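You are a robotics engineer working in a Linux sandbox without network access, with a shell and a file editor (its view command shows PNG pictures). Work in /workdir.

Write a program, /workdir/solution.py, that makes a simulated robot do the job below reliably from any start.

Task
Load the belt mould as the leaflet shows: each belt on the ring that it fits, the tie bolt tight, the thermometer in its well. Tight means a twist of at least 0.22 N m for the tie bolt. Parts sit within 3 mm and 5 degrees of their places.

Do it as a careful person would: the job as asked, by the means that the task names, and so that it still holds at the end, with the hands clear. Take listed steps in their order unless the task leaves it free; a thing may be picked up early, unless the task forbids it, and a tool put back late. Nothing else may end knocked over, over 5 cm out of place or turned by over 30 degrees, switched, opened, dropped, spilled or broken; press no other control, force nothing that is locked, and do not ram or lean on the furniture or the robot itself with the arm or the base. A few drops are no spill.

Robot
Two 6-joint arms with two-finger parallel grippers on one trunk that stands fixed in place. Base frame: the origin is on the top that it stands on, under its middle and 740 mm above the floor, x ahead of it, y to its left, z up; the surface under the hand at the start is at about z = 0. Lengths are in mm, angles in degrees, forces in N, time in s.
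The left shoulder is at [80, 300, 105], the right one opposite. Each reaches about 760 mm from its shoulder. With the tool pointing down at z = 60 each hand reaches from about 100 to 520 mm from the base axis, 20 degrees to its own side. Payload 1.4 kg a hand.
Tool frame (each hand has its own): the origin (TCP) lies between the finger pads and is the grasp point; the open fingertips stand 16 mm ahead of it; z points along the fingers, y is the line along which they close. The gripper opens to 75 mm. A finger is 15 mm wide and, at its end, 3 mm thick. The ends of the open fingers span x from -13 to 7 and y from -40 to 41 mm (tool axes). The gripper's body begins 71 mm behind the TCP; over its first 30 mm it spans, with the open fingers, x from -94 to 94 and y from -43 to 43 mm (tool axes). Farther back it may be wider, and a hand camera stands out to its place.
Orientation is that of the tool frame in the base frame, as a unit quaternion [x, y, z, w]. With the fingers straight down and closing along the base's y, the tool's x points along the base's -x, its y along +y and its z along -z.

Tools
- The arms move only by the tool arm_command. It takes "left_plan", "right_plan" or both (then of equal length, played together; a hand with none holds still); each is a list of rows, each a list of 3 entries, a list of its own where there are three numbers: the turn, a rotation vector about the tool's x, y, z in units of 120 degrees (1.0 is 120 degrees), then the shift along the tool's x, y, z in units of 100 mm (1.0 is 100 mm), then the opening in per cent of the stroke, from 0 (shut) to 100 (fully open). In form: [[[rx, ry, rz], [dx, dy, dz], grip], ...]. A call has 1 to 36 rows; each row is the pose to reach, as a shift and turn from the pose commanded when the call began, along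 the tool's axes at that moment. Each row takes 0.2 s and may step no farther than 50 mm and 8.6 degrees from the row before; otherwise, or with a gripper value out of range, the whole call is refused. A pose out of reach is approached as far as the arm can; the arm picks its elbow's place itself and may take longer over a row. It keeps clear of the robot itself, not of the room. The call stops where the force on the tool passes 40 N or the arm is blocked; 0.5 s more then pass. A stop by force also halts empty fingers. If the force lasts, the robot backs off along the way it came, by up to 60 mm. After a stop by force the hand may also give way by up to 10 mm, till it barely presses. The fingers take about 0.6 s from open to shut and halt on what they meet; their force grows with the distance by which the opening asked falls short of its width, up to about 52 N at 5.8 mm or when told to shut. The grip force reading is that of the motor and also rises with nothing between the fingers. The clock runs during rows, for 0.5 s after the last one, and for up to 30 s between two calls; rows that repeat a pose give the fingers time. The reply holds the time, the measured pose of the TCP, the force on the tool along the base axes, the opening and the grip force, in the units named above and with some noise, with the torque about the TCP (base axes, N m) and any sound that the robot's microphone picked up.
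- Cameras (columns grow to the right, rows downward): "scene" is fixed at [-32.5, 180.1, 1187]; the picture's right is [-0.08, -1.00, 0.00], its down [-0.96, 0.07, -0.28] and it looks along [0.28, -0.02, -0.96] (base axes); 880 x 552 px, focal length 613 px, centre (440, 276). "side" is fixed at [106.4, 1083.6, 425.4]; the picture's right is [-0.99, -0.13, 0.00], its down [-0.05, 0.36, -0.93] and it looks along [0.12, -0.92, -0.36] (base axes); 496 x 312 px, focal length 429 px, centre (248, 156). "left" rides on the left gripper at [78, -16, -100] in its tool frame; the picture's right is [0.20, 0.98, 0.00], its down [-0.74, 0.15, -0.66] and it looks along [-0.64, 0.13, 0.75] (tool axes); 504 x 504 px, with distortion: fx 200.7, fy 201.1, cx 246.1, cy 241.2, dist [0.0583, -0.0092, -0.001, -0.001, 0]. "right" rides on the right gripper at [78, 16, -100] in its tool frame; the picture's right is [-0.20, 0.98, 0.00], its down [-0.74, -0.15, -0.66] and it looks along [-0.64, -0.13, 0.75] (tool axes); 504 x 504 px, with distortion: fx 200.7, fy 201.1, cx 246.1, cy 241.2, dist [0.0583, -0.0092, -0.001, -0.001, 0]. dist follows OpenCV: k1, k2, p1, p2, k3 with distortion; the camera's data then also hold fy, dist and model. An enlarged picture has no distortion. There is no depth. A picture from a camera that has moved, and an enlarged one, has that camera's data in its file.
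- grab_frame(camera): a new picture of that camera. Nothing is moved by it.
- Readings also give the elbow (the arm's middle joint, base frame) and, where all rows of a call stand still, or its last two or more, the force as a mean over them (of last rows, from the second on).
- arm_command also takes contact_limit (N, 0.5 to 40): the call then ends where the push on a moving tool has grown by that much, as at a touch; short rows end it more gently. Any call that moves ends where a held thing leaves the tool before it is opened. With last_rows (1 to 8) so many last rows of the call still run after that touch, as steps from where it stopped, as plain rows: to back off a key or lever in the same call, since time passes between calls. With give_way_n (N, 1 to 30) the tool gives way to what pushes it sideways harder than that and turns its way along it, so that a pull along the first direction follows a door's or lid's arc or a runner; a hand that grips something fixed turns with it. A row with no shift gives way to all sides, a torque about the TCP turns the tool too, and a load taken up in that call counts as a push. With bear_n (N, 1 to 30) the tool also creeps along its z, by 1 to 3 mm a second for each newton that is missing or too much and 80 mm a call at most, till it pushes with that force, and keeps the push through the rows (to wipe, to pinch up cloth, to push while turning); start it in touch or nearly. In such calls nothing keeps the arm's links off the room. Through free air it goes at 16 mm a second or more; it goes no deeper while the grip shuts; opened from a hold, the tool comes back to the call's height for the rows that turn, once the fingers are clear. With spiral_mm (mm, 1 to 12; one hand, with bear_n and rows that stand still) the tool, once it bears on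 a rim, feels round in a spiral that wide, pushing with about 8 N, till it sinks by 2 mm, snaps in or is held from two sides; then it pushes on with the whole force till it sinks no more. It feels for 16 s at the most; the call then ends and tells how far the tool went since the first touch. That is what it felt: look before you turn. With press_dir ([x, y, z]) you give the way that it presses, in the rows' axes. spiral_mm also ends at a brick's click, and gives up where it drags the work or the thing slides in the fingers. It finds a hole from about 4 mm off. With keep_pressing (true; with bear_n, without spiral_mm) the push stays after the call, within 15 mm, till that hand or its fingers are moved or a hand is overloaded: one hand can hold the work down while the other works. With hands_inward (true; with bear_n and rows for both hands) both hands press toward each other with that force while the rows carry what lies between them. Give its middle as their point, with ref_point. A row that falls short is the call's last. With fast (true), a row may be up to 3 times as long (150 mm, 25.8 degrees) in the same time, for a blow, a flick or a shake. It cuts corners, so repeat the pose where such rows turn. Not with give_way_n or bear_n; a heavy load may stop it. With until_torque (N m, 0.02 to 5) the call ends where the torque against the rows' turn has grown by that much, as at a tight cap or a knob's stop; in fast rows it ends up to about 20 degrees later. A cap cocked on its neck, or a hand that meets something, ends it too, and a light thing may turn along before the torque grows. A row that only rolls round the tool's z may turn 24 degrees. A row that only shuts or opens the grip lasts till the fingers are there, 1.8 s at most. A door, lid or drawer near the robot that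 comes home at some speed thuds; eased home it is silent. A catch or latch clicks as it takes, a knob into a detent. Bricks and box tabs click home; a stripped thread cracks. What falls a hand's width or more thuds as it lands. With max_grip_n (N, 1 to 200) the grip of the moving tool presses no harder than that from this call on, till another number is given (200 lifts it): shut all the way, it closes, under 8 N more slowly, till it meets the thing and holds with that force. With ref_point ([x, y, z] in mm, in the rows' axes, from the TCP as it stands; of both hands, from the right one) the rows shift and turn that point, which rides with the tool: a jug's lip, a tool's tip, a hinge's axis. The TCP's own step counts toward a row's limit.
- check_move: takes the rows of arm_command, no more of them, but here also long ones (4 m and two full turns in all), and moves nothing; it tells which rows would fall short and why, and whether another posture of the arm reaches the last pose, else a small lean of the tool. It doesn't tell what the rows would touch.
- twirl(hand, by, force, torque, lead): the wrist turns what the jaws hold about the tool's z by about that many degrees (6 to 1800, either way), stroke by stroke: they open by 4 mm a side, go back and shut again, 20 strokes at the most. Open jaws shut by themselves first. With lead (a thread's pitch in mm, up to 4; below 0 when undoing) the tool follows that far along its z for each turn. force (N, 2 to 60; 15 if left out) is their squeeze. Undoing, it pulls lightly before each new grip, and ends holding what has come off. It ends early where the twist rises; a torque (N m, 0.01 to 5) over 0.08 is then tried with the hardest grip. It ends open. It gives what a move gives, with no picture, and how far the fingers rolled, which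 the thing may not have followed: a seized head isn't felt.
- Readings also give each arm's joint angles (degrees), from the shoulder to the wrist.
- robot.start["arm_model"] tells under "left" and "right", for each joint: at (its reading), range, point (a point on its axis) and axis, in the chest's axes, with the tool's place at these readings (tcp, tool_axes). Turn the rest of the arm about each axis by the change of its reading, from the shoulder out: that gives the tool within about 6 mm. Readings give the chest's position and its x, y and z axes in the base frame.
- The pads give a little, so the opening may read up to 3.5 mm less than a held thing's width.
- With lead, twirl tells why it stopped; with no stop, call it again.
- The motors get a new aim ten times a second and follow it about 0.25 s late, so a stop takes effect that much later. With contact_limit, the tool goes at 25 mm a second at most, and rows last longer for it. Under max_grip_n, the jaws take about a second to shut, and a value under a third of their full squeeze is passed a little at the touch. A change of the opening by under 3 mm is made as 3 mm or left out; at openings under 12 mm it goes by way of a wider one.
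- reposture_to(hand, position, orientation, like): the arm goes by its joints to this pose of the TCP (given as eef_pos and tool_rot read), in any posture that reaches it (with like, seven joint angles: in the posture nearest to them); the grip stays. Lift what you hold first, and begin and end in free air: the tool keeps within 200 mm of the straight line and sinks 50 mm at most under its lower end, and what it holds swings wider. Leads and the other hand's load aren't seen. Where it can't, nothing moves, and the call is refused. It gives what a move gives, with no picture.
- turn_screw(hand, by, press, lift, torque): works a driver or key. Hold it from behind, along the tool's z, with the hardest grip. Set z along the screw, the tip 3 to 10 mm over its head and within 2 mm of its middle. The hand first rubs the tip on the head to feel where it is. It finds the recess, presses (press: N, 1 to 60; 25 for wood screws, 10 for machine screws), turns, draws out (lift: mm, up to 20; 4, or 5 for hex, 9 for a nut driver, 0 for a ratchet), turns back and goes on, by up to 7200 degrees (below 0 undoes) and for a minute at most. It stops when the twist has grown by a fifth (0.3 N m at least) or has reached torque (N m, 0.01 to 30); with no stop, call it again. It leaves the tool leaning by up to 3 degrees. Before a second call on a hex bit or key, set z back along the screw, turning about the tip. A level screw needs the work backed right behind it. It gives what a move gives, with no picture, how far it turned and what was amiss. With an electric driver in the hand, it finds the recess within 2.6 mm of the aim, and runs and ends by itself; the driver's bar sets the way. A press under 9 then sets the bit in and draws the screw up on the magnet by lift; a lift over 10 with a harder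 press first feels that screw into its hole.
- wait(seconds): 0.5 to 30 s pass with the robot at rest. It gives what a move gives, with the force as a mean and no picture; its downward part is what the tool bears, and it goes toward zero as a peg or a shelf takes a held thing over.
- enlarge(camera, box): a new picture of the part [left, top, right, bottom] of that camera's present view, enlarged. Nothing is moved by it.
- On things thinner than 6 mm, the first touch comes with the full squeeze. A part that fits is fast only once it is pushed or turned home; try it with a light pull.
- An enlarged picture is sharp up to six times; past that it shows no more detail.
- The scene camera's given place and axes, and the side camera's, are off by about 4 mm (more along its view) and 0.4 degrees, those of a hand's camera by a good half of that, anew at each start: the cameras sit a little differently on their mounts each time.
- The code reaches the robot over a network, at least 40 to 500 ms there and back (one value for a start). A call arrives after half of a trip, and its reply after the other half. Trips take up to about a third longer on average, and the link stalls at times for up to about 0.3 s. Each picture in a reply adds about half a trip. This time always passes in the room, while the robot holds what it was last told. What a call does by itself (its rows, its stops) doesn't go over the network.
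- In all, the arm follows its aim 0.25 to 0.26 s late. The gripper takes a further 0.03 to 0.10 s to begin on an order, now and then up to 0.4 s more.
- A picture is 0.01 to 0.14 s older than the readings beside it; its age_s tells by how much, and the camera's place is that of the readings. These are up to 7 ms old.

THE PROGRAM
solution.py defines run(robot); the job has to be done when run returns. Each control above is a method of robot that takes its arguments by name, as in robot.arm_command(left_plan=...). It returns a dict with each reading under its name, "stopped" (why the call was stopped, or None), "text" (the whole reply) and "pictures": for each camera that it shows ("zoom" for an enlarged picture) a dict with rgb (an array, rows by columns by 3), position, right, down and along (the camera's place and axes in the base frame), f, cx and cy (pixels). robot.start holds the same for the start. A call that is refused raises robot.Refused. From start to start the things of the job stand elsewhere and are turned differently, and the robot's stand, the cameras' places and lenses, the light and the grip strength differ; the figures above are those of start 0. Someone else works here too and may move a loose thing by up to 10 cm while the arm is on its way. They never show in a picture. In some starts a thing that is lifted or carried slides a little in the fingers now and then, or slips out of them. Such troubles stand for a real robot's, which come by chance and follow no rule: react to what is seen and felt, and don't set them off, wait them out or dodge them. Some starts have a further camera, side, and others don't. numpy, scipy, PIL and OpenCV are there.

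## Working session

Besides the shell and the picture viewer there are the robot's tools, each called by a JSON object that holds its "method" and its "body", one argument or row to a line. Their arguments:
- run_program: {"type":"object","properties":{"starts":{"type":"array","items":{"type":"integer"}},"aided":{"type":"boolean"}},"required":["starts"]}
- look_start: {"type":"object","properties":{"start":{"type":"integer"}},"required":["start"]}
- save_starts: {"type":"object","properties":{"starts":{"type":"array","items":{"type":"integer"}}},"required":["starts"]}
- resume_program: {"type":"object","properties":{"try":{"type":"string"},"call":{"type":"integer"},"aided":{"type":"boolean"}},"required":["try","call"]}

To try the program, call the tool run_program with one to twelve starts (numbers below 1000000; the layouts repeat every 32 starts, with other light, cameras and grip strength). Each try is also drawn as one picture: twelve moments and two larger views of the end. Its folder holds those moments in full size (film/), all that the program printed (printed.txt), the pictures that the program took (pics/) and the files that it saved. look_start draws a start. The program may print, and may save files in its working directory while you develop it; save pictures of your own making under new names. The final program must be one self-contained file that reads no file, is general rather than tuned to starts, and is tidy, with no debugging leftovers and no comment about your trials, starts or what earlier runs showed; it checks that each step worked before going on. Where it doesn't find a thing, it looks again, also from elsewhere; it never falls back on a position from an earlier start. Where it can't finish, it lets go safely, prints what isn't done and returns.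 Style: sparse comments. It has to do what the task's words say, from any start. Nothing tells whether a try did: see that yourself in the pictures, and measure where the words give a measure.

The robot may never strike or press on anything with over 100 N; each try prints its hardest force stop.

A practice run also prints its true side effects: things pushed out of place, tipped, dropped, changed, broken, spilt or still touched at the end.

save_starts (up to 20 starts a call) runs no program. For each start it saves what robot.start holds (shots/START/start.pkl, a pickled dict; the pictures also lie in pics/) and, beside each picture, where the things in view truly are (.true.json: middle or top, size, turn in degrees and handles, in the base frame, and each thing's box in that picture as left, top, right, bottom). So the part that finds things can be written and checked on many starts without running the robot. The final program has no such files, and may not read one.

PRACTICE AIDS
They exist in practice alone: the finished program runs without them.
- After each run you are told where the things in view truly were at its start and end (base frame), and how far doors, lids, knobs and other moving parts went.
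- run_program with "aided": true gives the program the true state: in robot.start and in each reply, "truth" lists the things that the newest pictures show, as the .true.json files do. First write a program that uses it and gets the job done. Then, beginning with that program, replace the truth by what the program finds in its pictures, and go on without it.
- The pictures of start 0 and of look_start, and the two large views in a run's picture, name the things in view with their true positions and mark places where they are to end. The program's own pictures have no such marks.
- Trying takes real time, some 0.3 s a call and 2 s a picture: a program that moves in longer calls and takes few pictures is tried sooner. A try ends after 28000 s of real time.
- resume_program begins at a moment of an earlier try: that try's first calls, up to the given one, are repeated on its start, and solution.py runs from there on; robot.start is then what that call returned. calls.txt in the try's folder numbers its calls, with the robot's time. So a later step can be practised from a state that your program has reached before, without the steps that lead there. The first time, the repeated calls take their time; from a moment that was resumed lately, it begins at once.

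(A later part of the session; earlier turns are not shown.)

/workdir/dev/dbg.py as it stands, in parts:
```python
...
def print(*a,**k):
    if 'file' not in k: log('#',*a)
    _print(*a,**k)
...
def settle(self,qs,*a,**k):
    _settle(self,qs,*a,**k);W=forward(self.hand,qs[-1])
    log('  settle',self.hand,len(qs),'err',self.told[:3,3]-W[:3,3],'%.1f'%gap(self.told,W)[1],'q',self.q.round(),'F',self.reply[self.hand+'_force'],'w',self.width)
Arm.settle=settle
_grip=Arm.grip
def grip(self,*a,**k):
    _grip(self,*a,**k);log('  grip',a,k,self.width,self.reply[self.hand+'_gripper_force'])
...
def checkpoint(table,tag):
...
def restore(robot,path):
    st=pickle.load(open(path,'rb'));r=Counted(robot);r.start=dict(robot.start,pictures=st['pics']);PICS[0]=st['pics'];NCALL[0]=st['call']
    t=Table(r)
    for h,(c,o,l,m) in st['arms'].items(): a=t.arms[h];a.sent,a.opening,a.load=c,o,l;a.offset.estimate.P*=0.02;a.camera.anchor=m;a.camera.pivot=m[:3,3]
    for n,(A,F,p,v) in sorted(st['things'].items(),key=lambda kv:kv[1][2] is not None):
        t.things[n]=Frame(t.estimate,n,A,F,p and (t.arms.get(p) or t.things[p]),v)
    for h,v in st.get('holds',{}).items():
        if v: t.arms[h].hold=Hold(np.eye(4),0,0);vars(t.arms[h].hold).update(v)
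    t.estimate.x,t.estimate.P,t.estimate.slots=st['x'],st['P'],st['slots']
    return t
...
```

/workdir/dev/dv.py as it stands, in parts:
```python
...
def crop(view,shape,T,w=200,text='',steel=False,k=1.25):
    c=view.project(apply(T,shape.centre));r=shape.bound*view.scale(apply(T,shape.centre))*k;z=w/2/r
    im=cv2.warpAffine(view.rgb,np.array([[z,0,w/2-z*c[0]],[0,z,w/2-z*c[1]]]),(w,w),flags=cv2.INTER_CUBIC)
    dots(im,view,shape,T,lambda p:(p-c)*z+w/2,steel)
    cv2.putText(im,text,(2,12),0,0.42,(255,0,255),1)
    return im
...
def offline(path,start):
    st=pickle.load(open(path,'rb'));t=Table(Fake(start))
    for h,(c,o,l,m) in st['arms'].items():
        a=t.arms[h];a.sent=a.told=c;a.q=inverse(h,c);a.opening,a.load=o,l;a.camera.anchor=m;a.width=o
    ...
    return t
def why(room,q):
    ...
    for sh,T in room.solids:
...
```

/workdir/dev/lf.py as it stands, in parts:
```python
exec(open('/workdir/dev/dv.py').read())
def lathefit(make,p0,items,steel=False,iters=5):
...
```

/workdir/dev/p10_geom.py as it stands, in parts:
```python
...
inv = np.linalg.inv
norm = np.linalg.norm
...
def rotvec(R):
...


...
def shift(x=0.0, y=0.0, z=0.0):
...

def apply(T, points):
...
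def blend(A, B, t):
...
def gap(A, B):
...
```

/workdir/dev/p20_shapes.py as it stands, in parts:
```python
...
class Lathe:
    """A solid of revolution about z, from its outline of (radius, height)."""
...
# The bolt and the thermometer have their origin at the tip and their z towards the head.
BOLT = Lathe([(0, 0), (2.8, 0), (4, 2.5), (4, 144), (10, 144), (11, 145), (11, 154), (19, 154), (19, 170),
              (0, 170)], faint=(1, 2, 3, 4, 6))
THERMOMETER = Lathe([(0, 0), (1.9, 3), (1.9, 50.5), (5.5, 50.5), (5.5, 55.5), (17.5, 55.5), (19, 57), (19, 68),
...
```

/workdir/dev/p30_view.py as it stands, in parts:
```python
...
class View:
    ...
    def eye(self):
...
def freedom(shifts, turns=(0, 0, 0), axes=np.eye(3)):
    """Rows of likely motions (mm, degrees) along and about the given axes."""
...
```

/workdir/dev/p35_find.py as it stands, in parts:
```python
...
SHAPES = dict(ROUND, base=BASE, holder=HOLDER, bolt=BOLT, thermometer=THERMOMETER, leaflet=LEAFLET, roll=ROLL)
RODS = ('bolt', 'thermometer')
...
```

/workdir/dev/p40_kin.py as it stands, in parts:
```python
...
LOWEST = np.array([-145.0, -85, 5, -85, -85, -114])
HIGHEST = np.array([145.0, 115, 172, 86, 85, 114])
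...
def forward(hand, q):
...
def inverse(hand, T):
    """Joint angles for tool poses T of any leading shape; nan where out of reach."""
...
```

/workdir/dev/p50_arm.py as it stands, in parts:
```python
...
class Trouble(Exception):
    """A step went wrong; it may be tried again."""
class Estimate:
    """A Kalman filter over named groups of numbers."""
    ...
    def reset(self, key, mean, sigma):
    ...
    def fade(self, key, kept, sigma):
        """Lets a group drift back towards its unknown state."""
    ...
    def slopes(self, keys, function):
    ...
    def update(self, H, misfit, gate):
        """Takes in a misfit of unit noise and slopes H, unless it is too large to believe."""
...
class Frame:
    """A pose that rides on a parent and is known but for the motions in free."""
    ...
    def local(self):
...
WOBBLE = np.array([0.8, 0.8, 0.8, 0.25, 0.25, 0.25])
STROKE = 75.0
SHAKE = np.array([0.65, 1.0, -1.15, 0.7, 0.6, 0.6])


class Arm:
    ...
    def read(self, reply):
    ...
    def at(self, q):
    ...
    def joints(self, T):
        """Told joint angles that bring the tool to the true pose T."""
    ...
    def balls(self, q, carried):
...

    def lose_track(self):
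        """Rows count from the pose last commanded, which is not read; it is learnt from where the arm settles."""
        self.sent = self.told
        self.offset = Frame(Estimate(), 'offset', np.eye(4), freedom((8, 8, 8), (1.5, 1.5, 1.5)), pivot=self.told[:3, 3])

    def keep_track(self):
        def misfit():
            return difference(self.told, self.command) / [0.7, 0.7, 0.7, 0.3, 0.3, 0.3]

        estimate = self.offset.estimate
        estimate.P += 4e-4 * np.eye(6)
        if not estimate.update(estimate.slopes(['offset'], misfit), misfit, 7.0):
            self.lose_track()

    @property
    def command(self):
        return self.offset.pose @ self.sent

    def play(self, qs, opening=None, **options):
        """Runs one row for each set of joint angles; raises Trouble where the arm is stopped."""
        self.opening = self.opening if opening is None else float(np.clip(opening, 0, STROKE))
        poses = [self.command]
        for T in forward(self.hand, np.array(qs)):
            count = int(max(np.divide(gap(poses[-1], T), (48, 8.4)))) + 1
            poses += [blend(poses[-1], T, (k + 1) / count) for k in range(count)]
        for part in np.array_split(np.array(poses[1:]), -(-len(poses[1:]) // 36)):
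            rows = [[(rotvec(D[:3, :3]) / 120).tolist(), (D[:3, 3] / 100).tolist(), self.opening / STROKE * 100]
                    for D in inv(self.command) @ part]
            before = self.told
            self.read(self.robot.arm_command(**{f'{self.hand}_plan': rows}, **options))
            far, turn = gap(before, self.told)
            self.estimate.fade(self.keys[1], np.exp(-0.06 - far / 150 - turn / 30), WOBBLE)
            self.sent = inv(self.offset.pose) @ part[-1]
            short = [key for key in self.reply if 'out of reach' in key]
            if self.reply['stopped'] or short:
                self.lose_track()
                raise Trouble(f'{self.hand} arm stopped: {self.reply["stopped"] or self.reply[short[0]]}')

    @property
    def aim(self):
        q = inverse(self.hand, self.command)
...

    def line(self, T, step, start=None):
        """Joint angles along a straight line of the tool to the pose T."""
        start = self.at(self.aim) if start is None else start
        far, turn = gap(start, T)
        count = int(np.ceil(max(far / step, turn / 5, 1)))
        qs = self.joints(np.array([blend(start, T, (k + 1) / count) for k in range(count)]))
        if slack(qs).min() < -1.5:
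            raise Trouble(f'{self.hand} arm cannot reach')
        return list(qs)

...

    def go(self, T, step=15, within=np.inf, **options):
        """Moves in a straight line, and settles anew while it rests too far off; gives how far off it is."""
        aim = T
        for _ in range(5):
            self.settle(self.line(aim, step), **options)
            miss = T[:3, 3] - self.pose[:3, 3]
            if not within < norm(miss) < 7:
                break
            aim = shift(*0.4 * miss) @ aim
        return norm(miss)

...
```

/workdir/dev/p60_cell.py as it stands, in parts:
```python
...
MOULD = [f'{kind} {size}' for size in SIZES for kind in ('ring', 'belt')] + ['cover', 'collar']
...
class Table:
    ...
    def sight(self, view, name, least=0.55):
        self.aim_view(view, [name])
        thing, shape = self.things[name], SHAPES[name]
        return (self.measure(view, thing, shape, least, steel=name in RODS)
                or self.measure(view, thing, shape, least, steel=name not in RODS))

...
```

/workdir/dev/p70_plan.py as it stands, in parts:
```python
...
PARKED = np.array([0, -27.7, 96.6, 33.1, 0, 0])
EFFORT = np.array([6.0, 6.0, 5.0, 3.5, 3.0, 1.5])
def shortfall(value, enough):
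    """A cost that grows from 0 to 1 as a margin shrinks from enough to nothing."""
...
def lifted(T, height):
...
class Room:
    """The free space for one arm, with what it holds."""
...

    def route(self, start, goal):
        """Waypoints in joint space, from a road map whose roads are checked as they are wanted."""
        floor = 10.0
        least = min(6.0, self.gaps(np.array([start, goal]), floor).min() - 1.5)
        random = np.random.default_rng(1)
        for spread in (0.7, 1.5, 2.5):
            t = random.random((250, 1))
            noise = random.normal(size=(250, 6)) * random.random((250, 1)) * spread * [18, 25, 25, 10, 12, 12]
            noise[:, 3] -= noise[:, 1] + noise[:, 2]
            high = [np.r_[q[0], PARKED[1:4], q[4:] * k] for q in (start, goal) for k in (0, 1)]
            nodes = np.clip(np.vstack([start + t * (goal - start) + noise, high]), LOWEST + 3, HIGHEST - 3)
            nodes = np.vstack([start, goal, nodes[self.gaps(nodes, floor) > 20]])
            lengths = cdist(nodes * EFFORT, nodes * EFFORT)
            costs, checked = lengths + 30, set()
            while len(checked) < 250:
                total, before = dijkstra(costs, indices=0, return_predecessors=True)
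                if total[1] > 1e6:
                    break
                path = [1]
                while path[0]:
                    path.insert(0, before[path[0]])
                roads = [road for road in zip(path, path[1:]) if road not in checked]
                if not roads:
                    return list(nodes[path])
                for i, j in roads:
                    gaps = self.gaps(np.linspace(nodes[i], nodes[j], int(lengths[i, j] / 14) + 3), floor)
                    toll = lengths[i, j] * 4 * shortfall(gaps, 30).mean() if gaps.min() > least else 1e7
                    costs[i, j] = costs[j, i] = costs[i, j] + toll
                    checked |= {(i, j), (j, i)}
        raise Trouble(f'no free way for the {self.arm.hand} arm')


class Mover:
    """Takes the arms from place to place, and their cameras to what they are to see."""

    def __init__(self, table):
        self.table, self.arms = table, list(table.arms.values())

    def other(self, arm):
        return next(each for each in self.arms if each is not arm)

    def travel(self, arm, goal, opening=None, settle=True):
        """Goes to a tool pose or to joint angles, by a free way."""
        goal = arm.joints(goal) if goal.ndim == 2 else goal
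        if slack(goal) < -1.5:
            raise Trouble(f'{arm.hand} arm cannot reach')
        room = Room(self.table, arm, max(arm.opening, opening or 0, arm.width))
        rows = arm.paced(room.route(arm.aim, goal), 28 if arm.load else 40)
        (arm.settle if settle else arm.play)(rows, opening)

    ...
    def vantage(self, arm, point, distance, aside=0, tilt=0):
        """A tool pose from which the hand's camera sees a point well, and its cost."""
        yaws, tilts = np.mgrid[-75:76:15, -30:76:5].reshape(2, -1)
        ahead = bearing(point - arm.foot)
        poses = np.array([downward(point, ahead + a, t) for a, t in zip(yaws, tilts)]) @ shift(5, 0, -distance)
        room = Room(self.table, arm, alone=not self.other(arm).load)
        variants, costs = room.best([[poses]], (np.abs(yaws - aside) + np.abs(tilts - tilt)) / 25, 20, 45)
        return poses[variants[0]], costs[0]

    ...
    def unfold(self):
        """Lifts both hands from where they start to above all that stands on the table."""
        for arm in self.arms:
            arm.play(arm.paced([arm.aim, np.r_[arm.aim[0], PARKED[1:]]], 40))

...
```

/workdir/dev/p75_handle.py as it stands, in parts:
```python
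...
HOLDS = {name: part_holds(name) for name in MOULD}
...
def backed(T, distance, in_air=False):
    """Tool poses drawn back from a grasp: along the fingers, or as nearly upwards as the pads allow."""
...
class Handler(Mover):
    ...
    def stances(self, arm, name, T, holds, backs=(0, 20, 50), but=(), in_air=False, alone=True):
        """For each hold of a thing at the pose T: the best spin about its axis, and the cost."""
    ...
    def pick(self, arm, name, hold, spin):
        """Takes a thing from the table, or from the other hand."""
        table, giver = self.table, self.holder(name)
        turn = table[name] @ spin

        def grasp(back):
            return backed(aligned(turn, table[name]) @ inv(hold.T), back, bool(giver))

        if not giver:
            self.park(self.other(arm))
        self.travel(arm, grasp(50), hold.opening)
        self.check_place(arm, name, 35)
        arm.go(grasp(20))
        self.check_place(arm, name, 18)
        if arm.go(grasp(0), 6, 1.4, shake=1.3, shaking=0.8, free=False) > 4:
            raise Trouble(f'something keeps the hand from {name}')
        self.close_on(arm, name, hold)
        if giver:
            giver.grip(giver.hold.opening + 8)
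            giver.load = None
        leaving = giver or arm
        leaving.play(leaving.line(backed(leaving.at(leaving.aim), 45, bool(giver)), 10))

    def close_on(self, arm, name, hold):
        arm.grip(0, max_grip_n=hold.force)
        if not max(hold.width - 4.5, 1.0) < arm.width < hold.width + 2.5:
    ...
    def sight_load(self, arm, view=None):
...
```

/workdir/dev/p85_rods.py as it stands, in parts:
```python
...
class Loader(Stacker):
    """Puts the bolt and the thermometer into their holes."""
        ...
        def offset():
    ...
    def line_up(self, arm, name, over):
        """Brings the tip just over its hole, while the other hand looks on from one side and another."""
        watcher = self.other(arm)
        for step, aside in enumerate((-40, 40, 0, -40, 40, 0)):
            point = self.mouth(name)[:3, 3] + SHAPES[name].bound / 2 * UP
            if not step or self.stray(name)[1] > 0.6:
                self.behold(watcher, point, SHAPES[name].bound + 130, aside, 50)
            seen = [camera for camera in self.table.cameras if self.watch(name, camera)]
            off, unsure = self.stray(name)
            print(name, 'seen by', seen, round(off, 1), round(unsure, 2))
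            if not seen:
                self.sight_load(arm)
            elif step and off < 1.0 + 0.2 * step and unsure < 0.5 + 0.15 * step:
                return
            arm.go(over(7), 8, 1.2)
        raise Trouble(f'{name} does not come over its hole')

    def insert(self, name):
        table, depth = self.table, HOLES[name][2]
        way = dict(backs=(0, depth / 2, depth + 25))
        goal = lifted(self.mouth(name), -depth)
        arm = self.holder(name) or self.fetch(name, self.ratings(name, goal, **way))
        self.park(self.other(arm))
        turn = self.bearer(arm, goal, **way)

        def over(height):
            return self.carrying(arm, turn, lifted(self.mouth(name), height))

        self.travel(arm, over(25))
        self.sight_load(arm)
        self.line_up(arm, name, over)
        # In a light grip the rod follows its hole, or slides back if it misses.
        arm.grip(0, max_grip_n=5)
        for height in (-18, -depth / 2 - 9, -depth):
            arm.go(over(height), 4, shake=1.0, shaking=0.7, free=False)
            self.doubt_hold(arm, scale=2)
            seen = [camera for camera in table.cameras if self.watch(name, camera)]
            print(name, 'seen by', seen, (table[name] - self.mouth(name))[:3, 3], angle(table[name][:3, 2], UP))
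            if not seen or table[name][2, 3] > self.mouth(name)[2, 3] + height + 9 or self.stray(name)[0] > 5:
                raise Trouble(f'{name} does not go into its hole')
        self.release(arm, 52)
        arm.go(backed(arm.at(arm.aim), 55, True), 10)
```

View /workdir/m.png

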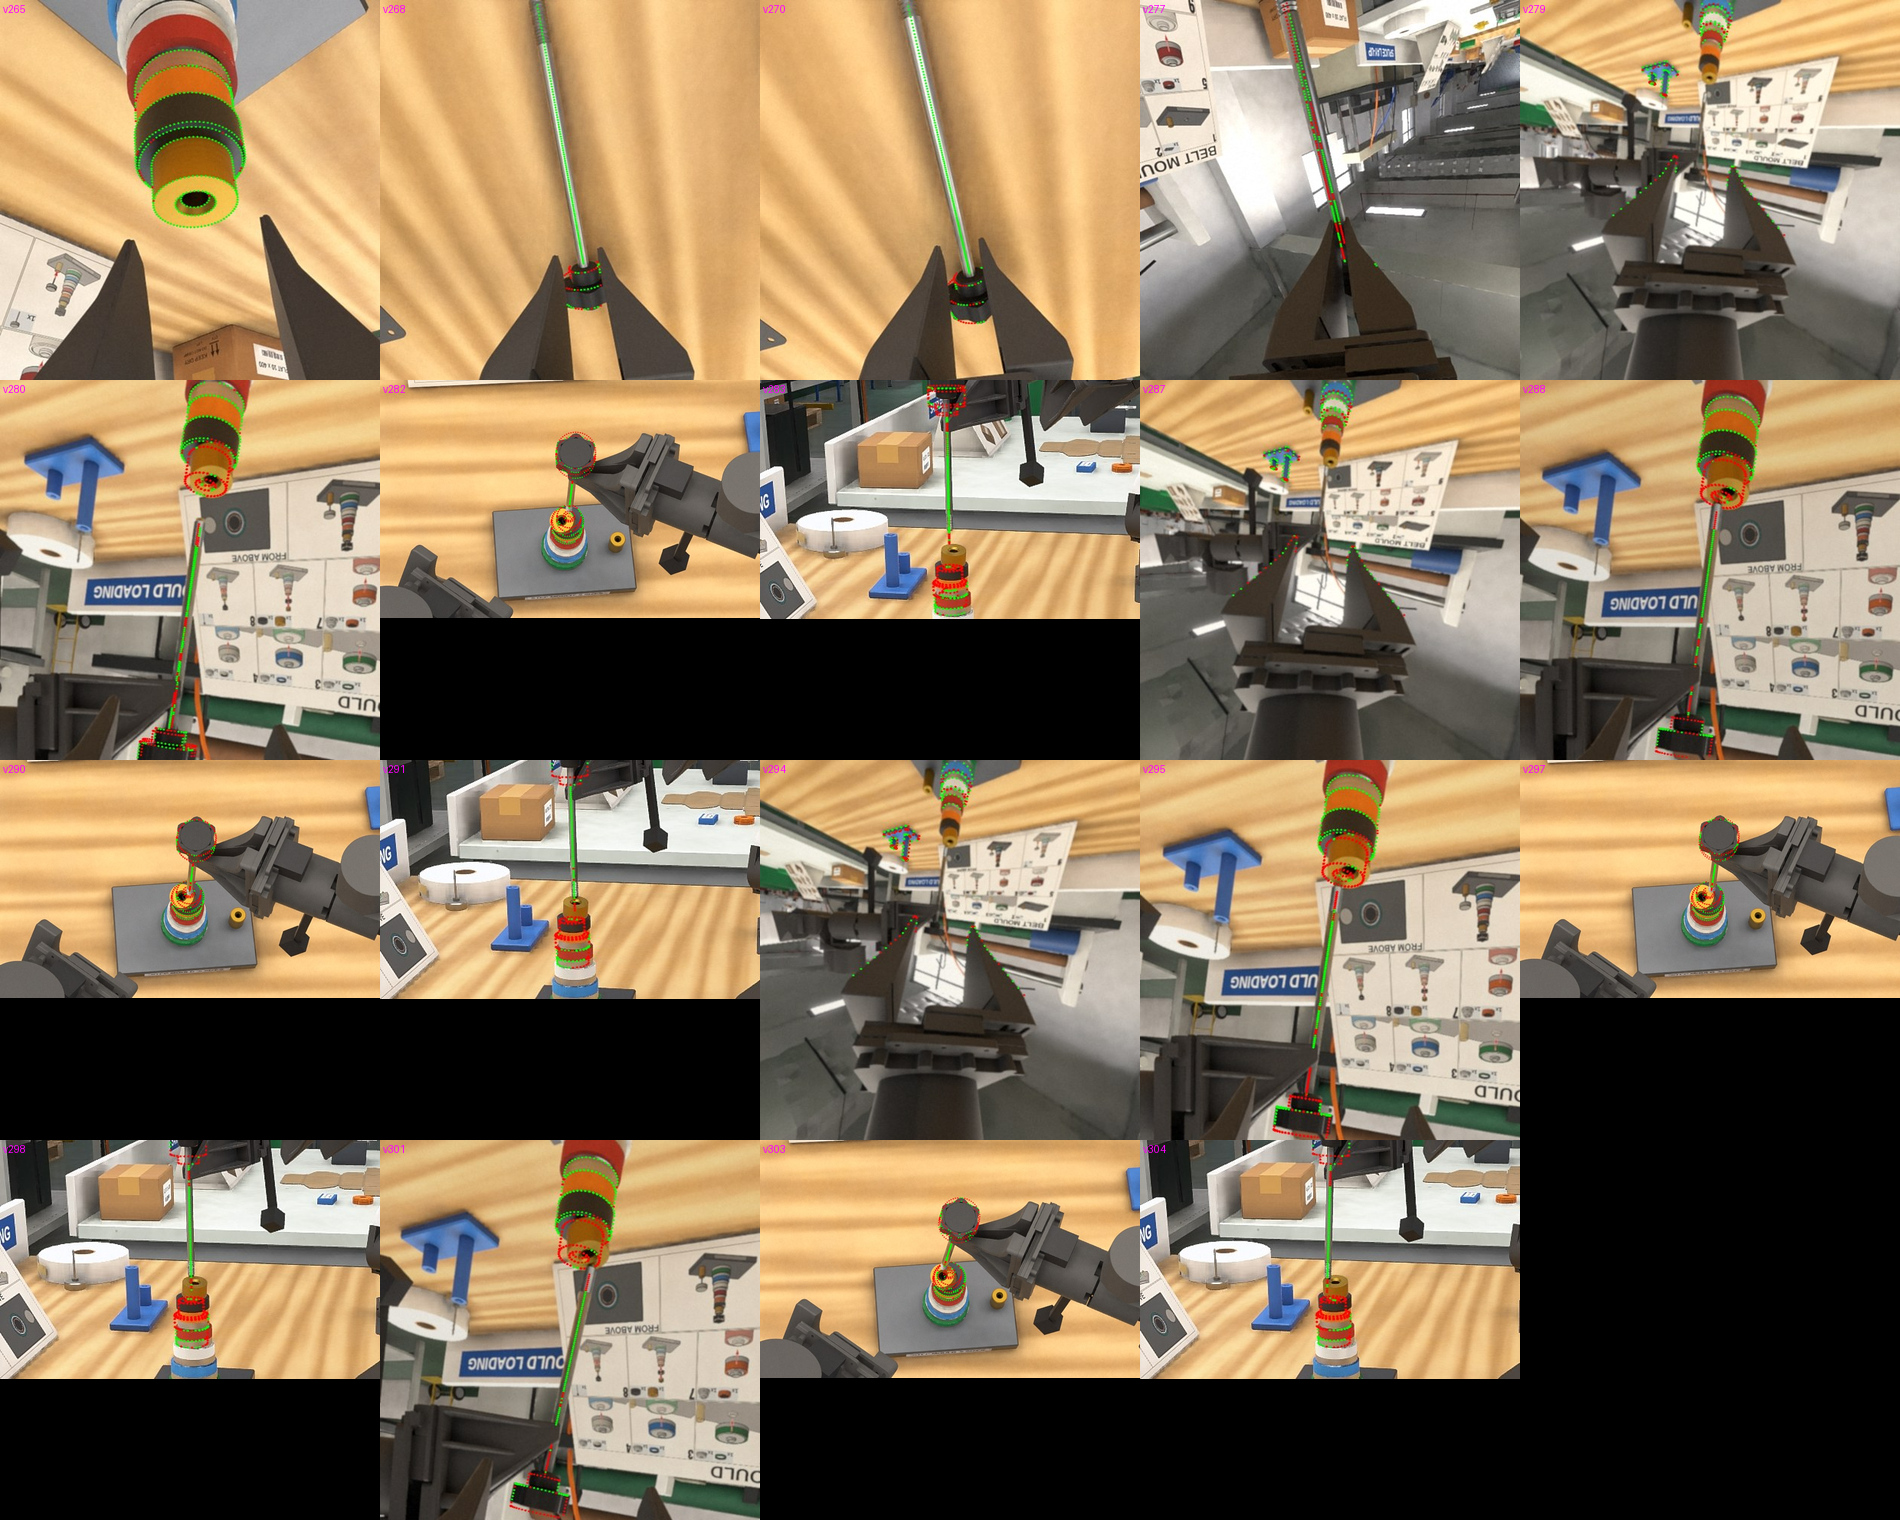

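```bash
cd /workdir && ./lg 021 'see .* (ring|belt|group|fingers|base|holder)' 262 | head -24; ls runs/021_start0/film; sed -n '264,280p' runs/021_start0/calls.txt | tr '\n' ';'; ./vv 021 500 3 f4 f5 f6 f7 f8 f9
```

```text
c262 settle right 1 err [-1.3 0.4 1.8] 0.2 q [60 31 57 64 -1 1.] F [-0.5, -0.9, -1.3] w 27.3
c263 grip (np.float64(40.0),) {} 40.3 0.1
c264 settle right 5 err [0.1 0.8 -0.7] 0.1 q [59 34 46 72 -1 1.] F [3.6, 3.6, 2.6] w 40.3
c265 see right cover OK sup 0.92 sh 0.55 moved [-0.1 0.4 0.5] 0.1
c265 see right collar OK sup 0.98 sh 1.00 moved [-0.3 0.3 0.1] 0.6
c265 # collar right off [-0.3 0.2 0.1] 0.5
c265 checkpoint collar
c265 plan bolt 0.0s direct [0 0.] stations 0
c265 pick bolt right axis [-1 0 -0.1] at [117.8 0 20.5]
c267 settle right 27 err [0.6 1.7 -0.8] 0.8 q [-24 -3 120 64 3 74.] F [-0.3, 0.4, -1.0] w 21.6
c268 see right bolt OK sup 0.82 sh 0.77 moved [0.4 2.4 -1.4] 5.7
c269 settle right 2 err [-0.1 1.2 -0.2] 0.7 q [-20 -5 127 56 -2 81.] F [1.5, 0.3, -0.1] w 21.6
c270 see right bolt OK sup 0.83 sh 0.68 moved [-0.1 -0.2 0.] 0.1
c271 settle right 4 err [0 2.5 0.] 0.5 q [-20 -3 130 51 -2 81.] F [-1.4, -0.2, 0.1] w 21.6
c272 settle right 1 err [-0.3 2.2 0.1] 0.4 q [-20 -3 130 51 -3 80.] F [0.8, 0.4, 0.5] w 21.6
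c273 grip (0,) {'max_grip_n': 35} 6.5 44.3
c276 settle right 28 err [-0.5 -1.6 -3.8] 1.0 q [58 -10 112 -8 -0 3.] F [0.5, -0.1, -1.0] w 6.5
c277 see right bolt no sup 0.39 sh 0.46 moved [1 -1.7 -0.1] 0.5
c277 see right bolt OK sup 0.63 sh 0.42 moved [-0.2 0.2 -0.5] 0.6
c278 settle left 19 err [-1.2 1.4 0.2] 0.6 q [-29 -48 94 77 -9 3.] F [0.4, -0.4, -2.0] w 50.4
c280 see left cover OK sup 0.77 sh 0.57 moved [0.1 -0.1 -0.] 0.0
c280 see left collar no sup 0.12 sh 1.00 moved [0.7 0.6 0.3] 0.0
c280 see left collar no sup 0.12 sh 1.00 moved [0.6 0.4 0.5] 0.0
c280 see left bolt no sup 0.44 sh 0.86 moved [2.7 3.7 0.8] 0.2
00_551s.png
01_584s.png
02_617s.png
03_617s.png
04_653s.png
05_689s.png
06_728s.png
07_768s.png
08_811s.png
09_811s.png
10_854s.png
11_854s.png
264 760.8 s arm_command;265 761.1 s enlarge;266 767.8 s arm_command;267 772.8 s arm_command;268 773.1 s enlarge;269 777.7 s arm_command;270 778.0 s enlarge;271 782.9 s arm_command;272 786.9 s arm_command;273 789.0 s arm_command;274 790.8 s arm_command;275 796.9 s arm_command;276 802.1 s arm_command;277 802.5 s enlarge;278 810.5 s arm_command;279 810.9 s grab_frame;280 811.7 s enlarge;
```

View /workdir/m.png

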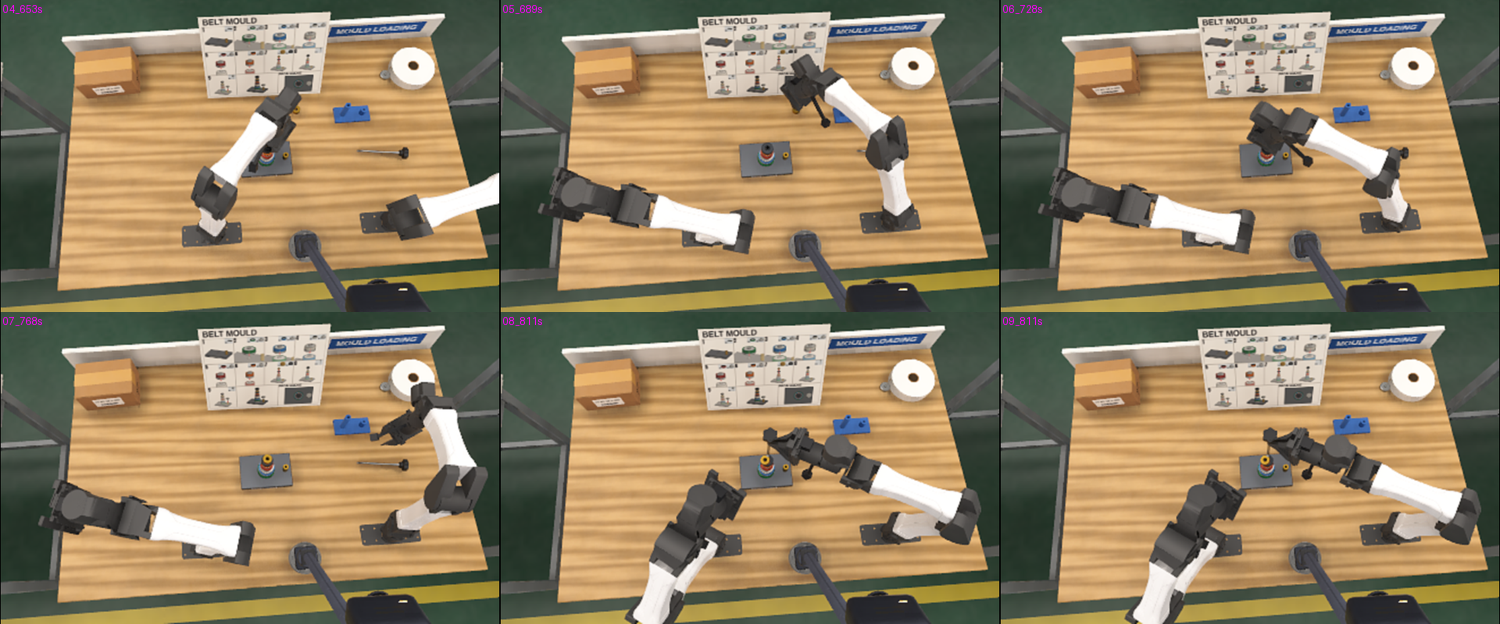

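```bash
cd /workdir && python - <<'E'
from PIL import Image
r='runs/021_start0/'
a=Image.open(r+'v288.jpg');b=Image.open(r+'v290.jpg');c=Image.open(r+'v270.jpg');print(a.size,b.size)
W=Image.new('RGB',(1500,1008))
W.paste(a.crop((130,0,380,504)).resize((500,1008),Image.LANCZOS),(0,0))
W.paste(b.crop((330,90,580,500)).resize((500,820),Image.LANCZOS),(500,0))
W.paste(c.crop((130,0,380,504)).resize((500,1008),Image.LANCZOS),(1000,0));W.save('m.png')
E
```

```text
(504, 504) (880, 552)
```

View /workdir/m.png

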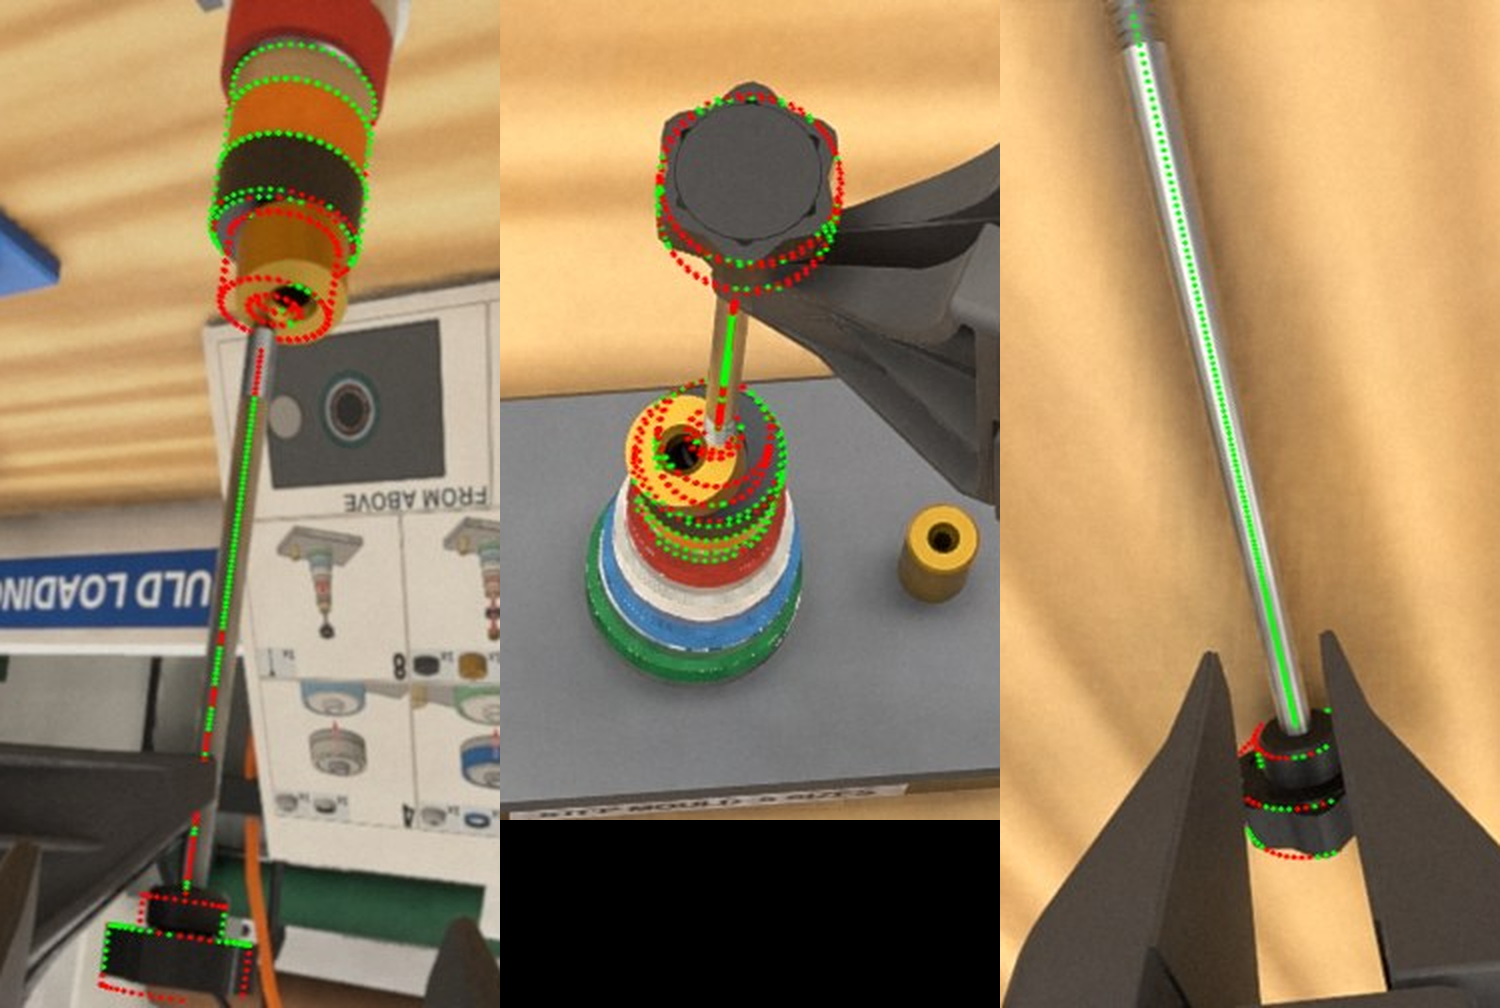

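```bash
cd /workdir && python - <<'E'
p='dev/p50_arm.py';s=open(p).read()
a=s.index("    def lose_track(self");b=s.index("    def line(self")
s=s[:a]+'''    def lose_track(self):
        """Rows count from the pose last commanded, which is not read; it is learnt from where the arm settles."""
        self.sent, self.track = self.told, Estimate()
        free = freedom((8, 8, 8), (1.5, 1.5, 1.5))
        self.offset = Frame(self.track, 'offset', np.eye(4), free, pivot=self.told[:3, 3])
        self.track.reset('droop', 0, DROOP)

    def keep_track(self):
        def misfit():
            return (self.aim - self.q) / STICKING

        self.track.fade('droop', 0.97, DROOP * (3 if self.load == 'bolt' else 1))
        if not self.track.update(self.track.slopes(['offset', 'droop'], misfit), misfit, 9.0):
            self.lose_track()

    @property
    def command(self):
        return self.offset.pose @ self.sent

    @property
    def aim(self):
        """The joint angles at which the arm should come to rest."""
        q = inverse(self.hand, self.command) + self.track['droop']
        return self.q if np.isnan(q).any() else q

    def play(self, qs, opening=None, **options):
        """Runs one row for each set of joint angles; raises Trouble where the arm is stopped."""
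        self.opening = self.opening if opening is None else float(np.clip(opening, 0, STROKE))
        poses = [self.command]
        for T in forward(self.hand, np.array(qs) - self.track['droop']):
            count = int(max(np.divide(gap(poses[-1], T), (48, 8.4)))) + 1
            poses += [blend(poses[-1], T, (k + 1) / count) for k in range(count)]
        for part in np.array_split(np.array(poses[1:]), -(-len(poses[1:]) // 36)):
            rows = [[(rotvec(D[:3, :3]) / 120).tolist(), (D[:3, 3] / 100).tolist(), self.opening / STROKE * 100]
                    for D in inv(self.command) @ part]
            before = self.told
            self.read(self.robot.arm_command(**{f'{self.hand}_plan': rows}, **options))
            far, turn = gap(before, self.told)
            self.estimate.fade(self.keys[1], np.exp(-0.06 - far / 150 - turn / 30), WOBBLE)
            self.track.fade('droop', np.exp(-far / 300 - turn / 60), DROOP * (3 if self.load == 'bolt' else 1))
            self.sent = inv(self.offset.pose) @ part[-1]
            short = [key for key in self.reply if 'out of reach' in key]
            if self.reply['stopped'] or short:
                self.lose_track()
                raise Trouble(f'{self.hand} arm stopped: {self.reply["stopped"] or self.reply[short[0]]}')

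'''+s[b:]
s=s.replace("STROKE = 75.0\n","STROKE = 75.0\nDROOP = np.array([0.05, 0.15, 0.15, 0.25, 0.15, 0.2])\nSTICKING = np.array([0.12, 0.22, 0.3, 0.2, 0.1, 0.12])\n")
a=s.index("    def go(self");b=s.index("    def grip(self")
s=s[:a]+'''    def go(self, T, step=15, within=np.inf, point=(0, 0, 0), **options):
        """Moves in a straight line, and settles anew while a point of the tool rests too far off; gives how far."""
        aim = T
        for _ in range(5):
            self.settle(self.line(aim, step), **options)
            miss = apply(T, point) - apply(self.pose, point)
            if not within < norm(miss) < 7:
                break
            aim = shift(*0.35 * miss) @ aim
        return norm(miss)

'''+s[b:]
open(p,'w').write(s)

p='dev/p70_plan.py';s=open(p).read()
a=s.index("    def route(self");b=s.index("class Mover")
s=s[:a]+'''    def route(self, start, goal):
        """Waypoints in joint space, from a road map whose roads are checked as they are wanted."""
        ends = np.array([start, goal])
        margins, places = self.gaps(ends, 10) - 2, forward(self.arm.hand, ends)[:, :3, 3]
        random = np.random.default_rng(1)
        for spread, least in ((0.7, 22), (1.5, 22), (1.5, 14), (2.5, 6)):
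            t = random.random((250, 1))
            noise = random.normal(size=(250, 6)) * random.random((250, 1)) * spread * [18, 25, 25, 10, 12, 12]
            noise[:, 3] -= noise[:, 1] + noise[:, 2]
            high = [np.r_[q[0], PARKED[1:4], q[4:] * k] for q in ends for k in (0, 1)]
            high += [self.arm.joints(lifted(T, rise)) for T in self.arm.at(ends) for rise in (25, 50)]
            nodes = np.clip(np.vstack([start + t * (goal - start) + noise, high]), LOWEST + 3, HIGHEST - 3)
            nodes = nodes[~np.isnan(nodes).any(1)]
            nodes = np.vstack([ends, nodes[self.gaps(nodes, 10) > 20]])
            lengths = cdist(nodes * EFFORT, nodes * EFFORT)
            costs, checked = lengths + 30, set()
            while len(checked) < 250:
                total, before = dijkstra(costs, indices=0, return_predecessors=True)
                if total[1] > 1e6:
                    break
                path = [1]
                while path[0]:
                    path.insert(0, before[path[0]])
                roads = [road for road in zip(path, path[1:]) if road not in checked]
                if not roads:
                    return list(nodes[path])
                for i, j in roads:
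                    qs = np.linspace(nodes[i], nodes[j], int(lengths[i, j] / 14) + 3)
                    gaps, away = self.gaps(qs, 10), cdist(forward(self.arm.hand, qs)[:, :3, 3], places)
                    clear = (gaps > (margins + away * least / 100).min(1, initial=least)).all()
                    toll = lengths[i, j] * 4 * shortfall(gaps, 40).mean() if clear else 1e7
                    costs[i, j] = costs[j, i] = costs[i, j] + toll
                    checked |= {(i, j), (j, i)}
        raise Trouble(f'no free way for the {self.arm.hand} arm')

    def paced(self, waypoints, step):
        """Rows along straight legs in joint space, easing in and out of each leg and slow where it is tight."""
        rows = []
        for a, b in zip(waypoints, waypoints[1:]):
            qs = np.linspace(a, b, 25)
            far = norm(np.diff(self.arm.balls(qs, self.carried)[0], axis=0), axis=-1).max(1)
            speeds = np.clip(0.9 * self.gaps((qs[1:] + qs[:-1]) / 2), 10, step)
            times = np.r_[0, np.cumsum(np.maximum(far / speeds, np.abs(b - a).max() / 24 / 7) + 1e-6)]
            ramp = np.cumsum([0.4] + [1] * int(times[-1]) + [0.5, 0.1])
            rows += [a + (b - a) * t for t in np.interp(ramp / ramp[-1], times / times[-1], np.linspace(0, 1, 25))]
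        return rows


'''+s[b:]
s=s.replace("rows = arm.paced(room.route(arm.aim, goal), 28 if arm.load else 40)","rows = room.paced(room.route(arm.aim, goal), 30 if arm.load else 40)")
s=s.replace("arm.play(arm.paced([arm.aim, np.r_[arm.aim[0], PARKED[1:]]], 40))","arm.play(Room(self.table, arm).paced([arm.aim, np.r_[arm.aim[0], PARKED[1:]]], 40))")
s=s.replace("np.mgrid[-75:76:15, -30:76:5]","np.mgrid[-75:76:15, -30:91:5]").replace("(np.abs(yaws - aside) + np.abs(tilts - tilt)) / 25","np.abs(yaws - aside) / 15 + np.abs(tilts - tilt) / 25")
open(p,'w').write(s)

p='dev/p60_cell.py';s=open(p).read()
s=s.replace('''        thing, shape = self.things[name], SHAPES[name]
        return (''','''        thing, shape, least = self.things[name], SHAPES[name], least - 0.1 * (name in RODS)
        return (''')
open(p,'w').write(s)
p='dev/p20_shapes.py';s=open(p).read()
s=s.replace('''BOLT = Lathe([(0, 0), (2.8, 0), (4, 2.5), (4, 144), (10, 144), (11, 145), (11, 154), (19, 154), (19, 170),
              (0, 170)], faint=(1, 2, 3, 4, 6))''','''BOLT = Lathe([(0, 0), (2.8, 0), (4, 2.5), (4, 144), (10, 144), (11, 145), (11, 154), (18.7, 154), (18.7, 168.3),
              (14.5, 168.3), (14.5, 170), (0, 170)], faint=(1, 2, 3, 4, 6, 9))''')
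open(p,'w').write(s)
p='dev/p75_handle.py';s=open(p).read()
s=s.replace('''45, bool(giver)), 10))
''','''45, bool(giver)), 10))
        if name in RODS:
            self.sight_load(arm)
''')
open(p,'w').write(s)
p='dev/p85_rods.py';s=open(p).read()
s=s.replace('''        # In a light grip the rod follows its hole, or slides back if it misses.
        arm.grip(0, max_grip_n=5)
''','').replace("arm.go(over(7), 8, 1.2)","arm.go(over(8), 8, 1.5, self.table.things[name].local[:3, 3])").replace("self.travel(arm, over(25))","self.travel(arm, over(35))").replace("depth + 25","depth + 35")
open(p,'w').write(s)
p='dev/dbg.py';s=open(p).read()
s=s.replace("a.offset.estimate.P*=0.02","a.track.P[:6,:6]*=0.02").replace("'w',self.width)","'w',self.width,'dr',self.track['droop'])")
open(p,'w').write(s)
E
cat > dev/e7.py <<'E'

def run(robot):
    table=restore(robot,'/workdir/runs/021_start0/ck_collar.pkl');st=Loader(table)
    for name in ['bolt']:
        try: (st.stack if name in MOULD else st.insert)(name)
        except Trouble as e: print(e);break
        checkpoint(table,name.replace(' ',''))
E
./mk e7
```

```text
(no output)
```

{"method": "resume_program", "body": {
  "try": "021_start0",
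  "call": 265
}}

```text
start 0: the program ran to its end; ended at 762 s after 0 calls; force stops 0; side effects: none; picture: runs/022_start0/film.png
truly, at the start (base frame, mm): largest mould ring middle [167.0, 234.0, 13.0], turned -67.0 degrees; uncured belt middle [151.0, 83.0, 6.0], turned -8.0 degrees; large mould ring middle [423.0, 148.0, 13.0], turned -117.0 degrees; uncured belt middle [555.0, -265.0, 6.0], turned 108.0 degrees; medium mould ring middle [320.0, 329.0, 13.0], turned -162.0 degrees; uncured belt middle [462.0, -383.0, 6.0], turned 103.0 degrees; small mould ring middle [383.0, 523.0, 13.0], turned 25.0 degrees; uncured belt middle [411.0, 18.0, 6.0], turned 110.0 degrees; smallest mould ring middle [172.0, 412.0, 13.0], turned -86.0 degrees; uncured belt middle [321.0, -124.0, 6.0], turned 156.0 degrees; mould cover middle [476.0, 253.0, 10.0], turned 76.0 degrees; thrust collar middle [486.0, -29.0, 8.0], turned 46.0 degrees; dial thermometer middle [606.0, -382.0, 34.0], turned -117.0 degrees; tie bolt middle [301.0, -312.0, 12.0], turned 32.0 degrees; bolt holder middle [455.0, -230.0, 45.0], turned -90.0 degrees; mould base middle [305.0, 100.0, 24.0], turned -90.0 degrees
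truly, at the end (base frame, mm): largest mould ring middle [305.0, 100.0, 31.0], turned -115.0 degrees; uncured belt middle [305.0, 100.0, 32.0], turned 15.0 degrees; large mould ring middle [305.0, 99.0, 52.0], turned -140.0 degrees; uncured belt middle [305.0, 99.0, 53.0], turned 159.0 degrees; medium mould ring middle [305.0, 99.0, 73.0], turned 154.0 degrees; uncured belt middle [305.0, 99.0, 74.0], turned 164.0 degrees; small mould ring middle [305.0, 100.0, 94.0], turned -46.0 degrees; uncured belt middle [304.0, 99.0, 95.0], turned 88.0 degrees; smallest mould ring middle [305.0, 100.0, 115.0], turned 152.0 degrees; uncured belt middle [305.0, 100.0, 116.0], turned 174.0 degrees; mould cover middle [305.0, 100.0, 133.0], turned 47.0 degrees; thrust collar middle [305.0, 100.0, 145.0], turned 68.0 degrees; dial thermometer middle [606.0, -382.0, 34.0], turned -117.0 degrees; tie bolt middle [301.0, -312.0, 12.0], turned 32.0 degrees; mould base middle [305.0, 100.0, 24.0], turned -90.0 degrees; leaflet middle [651.0, 82.0, 133.0], turned -91.0 degrees
no free way for the right arm
```

```bash
cd /workdir && cat > dev/t21.py <<'E'
exec(open('/workdir/dev/dv.py').read())
t=offline('runs/021_start0/ck_collar.pkl',0);st=Loader(t);arm=t.arms['right']
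spins,costs=st.stances(arm,'bolt',t['bolt'],HOLDS['bolt'])
print(costs)
h=HOLDS['bolt'][int(sys.argv[1])] if len(sys.argv)>1 else [h for h in HOLDS['bolt'] if abs(h.T[0,3]-117.8)<.2][0];i=HOLDS['bolt'].index(h)
q=arm.joints(backed(t['bolt']@spins[i]@inv(h.T),50));room=Room(t,arm)
print(arm.aim,q,why(room,arm.aim),why(room,q))
print(room.gaps(np.linspace(arm.aim,q,30),10))
t0=time.time();print(np.array(room.route(arm.aim,q)),time.time()-t0)
E
python dev/t21.py 2>&1 | tail -20
```

```text
[2.18 0.97 0.89 0.49 0.82 0.55 0.77 0.62 0.75 0.71 0.76 0.99 0.77 1.67 1.1  0.63 1.02 0.66 0.95 0.71 0.91 0.79 0.89 0.88 0.89 1.63 0.9  1.31 0.81 1.21 0.83 1.12 0.86
 1.05 0.91 1.01 0.98 1.   1.39 1.    inf 1.01 1.44  inf 1.4  3.09 1.41 1.98 1.44 1.89 1.48 1.84 1.55 1.82 1.64 1.82 1.75 1.84]
[59.18 33.87 46.21 72.07 -0.74  1.19] [-24.42  -3.39 119.95  63.79   2.49  74.07] ([(15, 'collar', 43), (27, 'cover', 43), (40, 'ring 36', 43)], 54, array([15.])) ([(42, 'bolt', 50), (111, 'holder', 17), (222, 'Lathe', 0)], 54, array([42.]))
[14.56 11.05 13.32 29.82 43.94 43.97 43.99 44.01 44.03 44.05 44.06 44.08 44.1  44.11 44.12 44.14 44.15 44.16 44.16 44.17 44.18 44.18 44.18 44.19 44.19 44.19 44.18 44.18
 44.17 41.67]
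Traceback (most recent call last):
  File "/workdir/dev/t21.py", line 9, in <module>
    t0=time.time();print(np.array(room.route(arm.aim,q)),time.time()-t0)
                                  ~~~~~~~~~~^^^^^^^^^^^
  File "/workdir/dev/p70_plan.py", line 105, in route
    raise Trouble(f'no free way for the {self.arm.hand} arm')
Trouble: no free way for the right arm
```

```bash
cd /workdir && python - <<'E'
p='dev/p70_plan.py';s=open(p).read()
s=s.replace("margins, places = self.gaps(ends, 10) - 2, forward","margins, places = self.gaps(ends, 10), forward")
s=s.replace("(margins + away * least / 100)","(np.minimum(margins, 0.7 * margins) - 2 + away * least / 100)")
s=s.replace("while len(checked) < 250:","while len(checked) < 900:")
open(p,'w').write(s)
E
python dev/t21.py 2>&1 | tail -5; ./mk e7
```

```text
[14.56 11.05 13.32 29.82 43.94 43.97 43.99 44.01 44.03 44.05 44.06 44.08 44.1  44.11 44.12 44.14 44.15 44.16 44.16 44.17 44.18 44.18 44.18 44.19 44.19 44.19 44.18 44.18
 44.17 41.67]
[[ 59.18  33.87  46.21  72.07  -0.74   1.19]
 [ 56.6   28.22  50.82  76.29  -0.84   5.62]
 [-24.42  -3.39 119.95  63.79   2.49  74.07]] 1.124535322189331
```

{"method": "resume_program", "body": {
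  "try": "021_start0",
  "call": 265
}}

```text
start 0: the program ran to its end; ended at 872 s after 51 calls; force stops 0; side effects: mould bolt is still touched; picture: runs/023_start0/film.png
truly, at the start (base frame, mm): largest mould ring middle [167.0, 234.0, 13.0], turned -67.0 degrees; uncured belt middle [151.0, 83.0, 6.0], turned -8.0 degrees; large mould ring middle [423.0, 148.0, 13.0], turned -117.0 degrees; uncured belt middle [555.0, -265.0, 6.0], turned 108.0 degrees; medium mould ring middle [320.0, 329.0, 13.0], turned -162.0 degrees; uncured belt middle [462.0, -383.0, 6.0], turned 103.0 degrees; small mould ring middle [383.0, 523.0, 13.0], turned 25.0 degrees; uncured belt middle [411.0, 18.0, 6.0], turned 110.0 degrees; smallest mould ring middle [172.0, 412.0, 13.0], turned -86.0 degrees; uncured belt middle [321.0, -124.0, 6.0], turned 156.0 degrees; mould cover middle [476.0, 253.0, 10.0], turned 76.0 degrees; thrust collar middle [486.0, -29.0, 8.0], turned 46.0 degrees; dial thermometer middle [606.0, -382.0, 34.0], turned -117.0 degrees; tie bolt middle [301.0, -312.0, 12.0], turned 32.0 degrees; bolt holder middle [455.0, -230.0, 45.0], turned -90.0 degrees; mould base middle [305.0, 100.0, 24.0], turned -90.0 degrees
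truly, at the end (base frame, mm): largest mould ring middle [305.0, 100.0, 31.0], turned -115.0 degrees; uncured belt middle [305.0, 100.0, 32.0], turned 15.0 degrees; large mould ring middle [305.0, 99.0, 52.0], turned -140.0 degrees; uncured belt middle [305.0, 99.0, 53.0], turned 159.0 degrees; medium mould ring middle [305.0, 100.0, 73.0], turned 154.0 degrees; uncured belt middle [305.0, 100.0, 74.0], turned 164.0 degrees; small mould ring middle [305.0, 100.0, 94.0], turned -46.0 degrees; uncured belt middle [305.0, 100.0, 95.0], turned 88.0 degrees; smallest mould ring middle [305.0, 101.0, 115.0], turned 152.0 degrees; uncured belt middle [305.0, 101.0, 116.0], turned 175.0 degrees; mould cover middle [305.0, 101.0, 133.0], turned 47.0 degrees; thrust collar middle [306.0, 101.0, 145.0], turned 68.0 degrees; dial thermometer middle [606.0, -382.0, 34.0], turned -117.0 degrees; tie bolt middle [306.0, 100.0, 142.0], turned -135.0 degrees; mould base middle [305.0, 100.0, 24.0], turned -90.0 degrees; leaflet middle [651.0, 82.0, 133.0], turned -91.0 degrees
bolt seen by ['left', 'scene', 'side'] 3.3 0.29
bolt seen by ['left', 'scene', 'side'] 1.9 0.24
bolt seen by ['left', 'scene', 'side'] 2.4 0.21
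bolt seen by ['left', 'scene', 'side'] 1.1 0.21
bolt seen by ['left', 'right', 'scene', 'side'] [ -0.1  -0.1 -20.8] 0.1475244580268383
bolt seen by ['left', 'right', 'scene', 'side'] [  0.3  -0.7 -55.6] 0.4764784079238543
bolt seen by ['side'] [  2.7   5.5 -94.8] 2.192403249619762
bolt does not go into its hole
```

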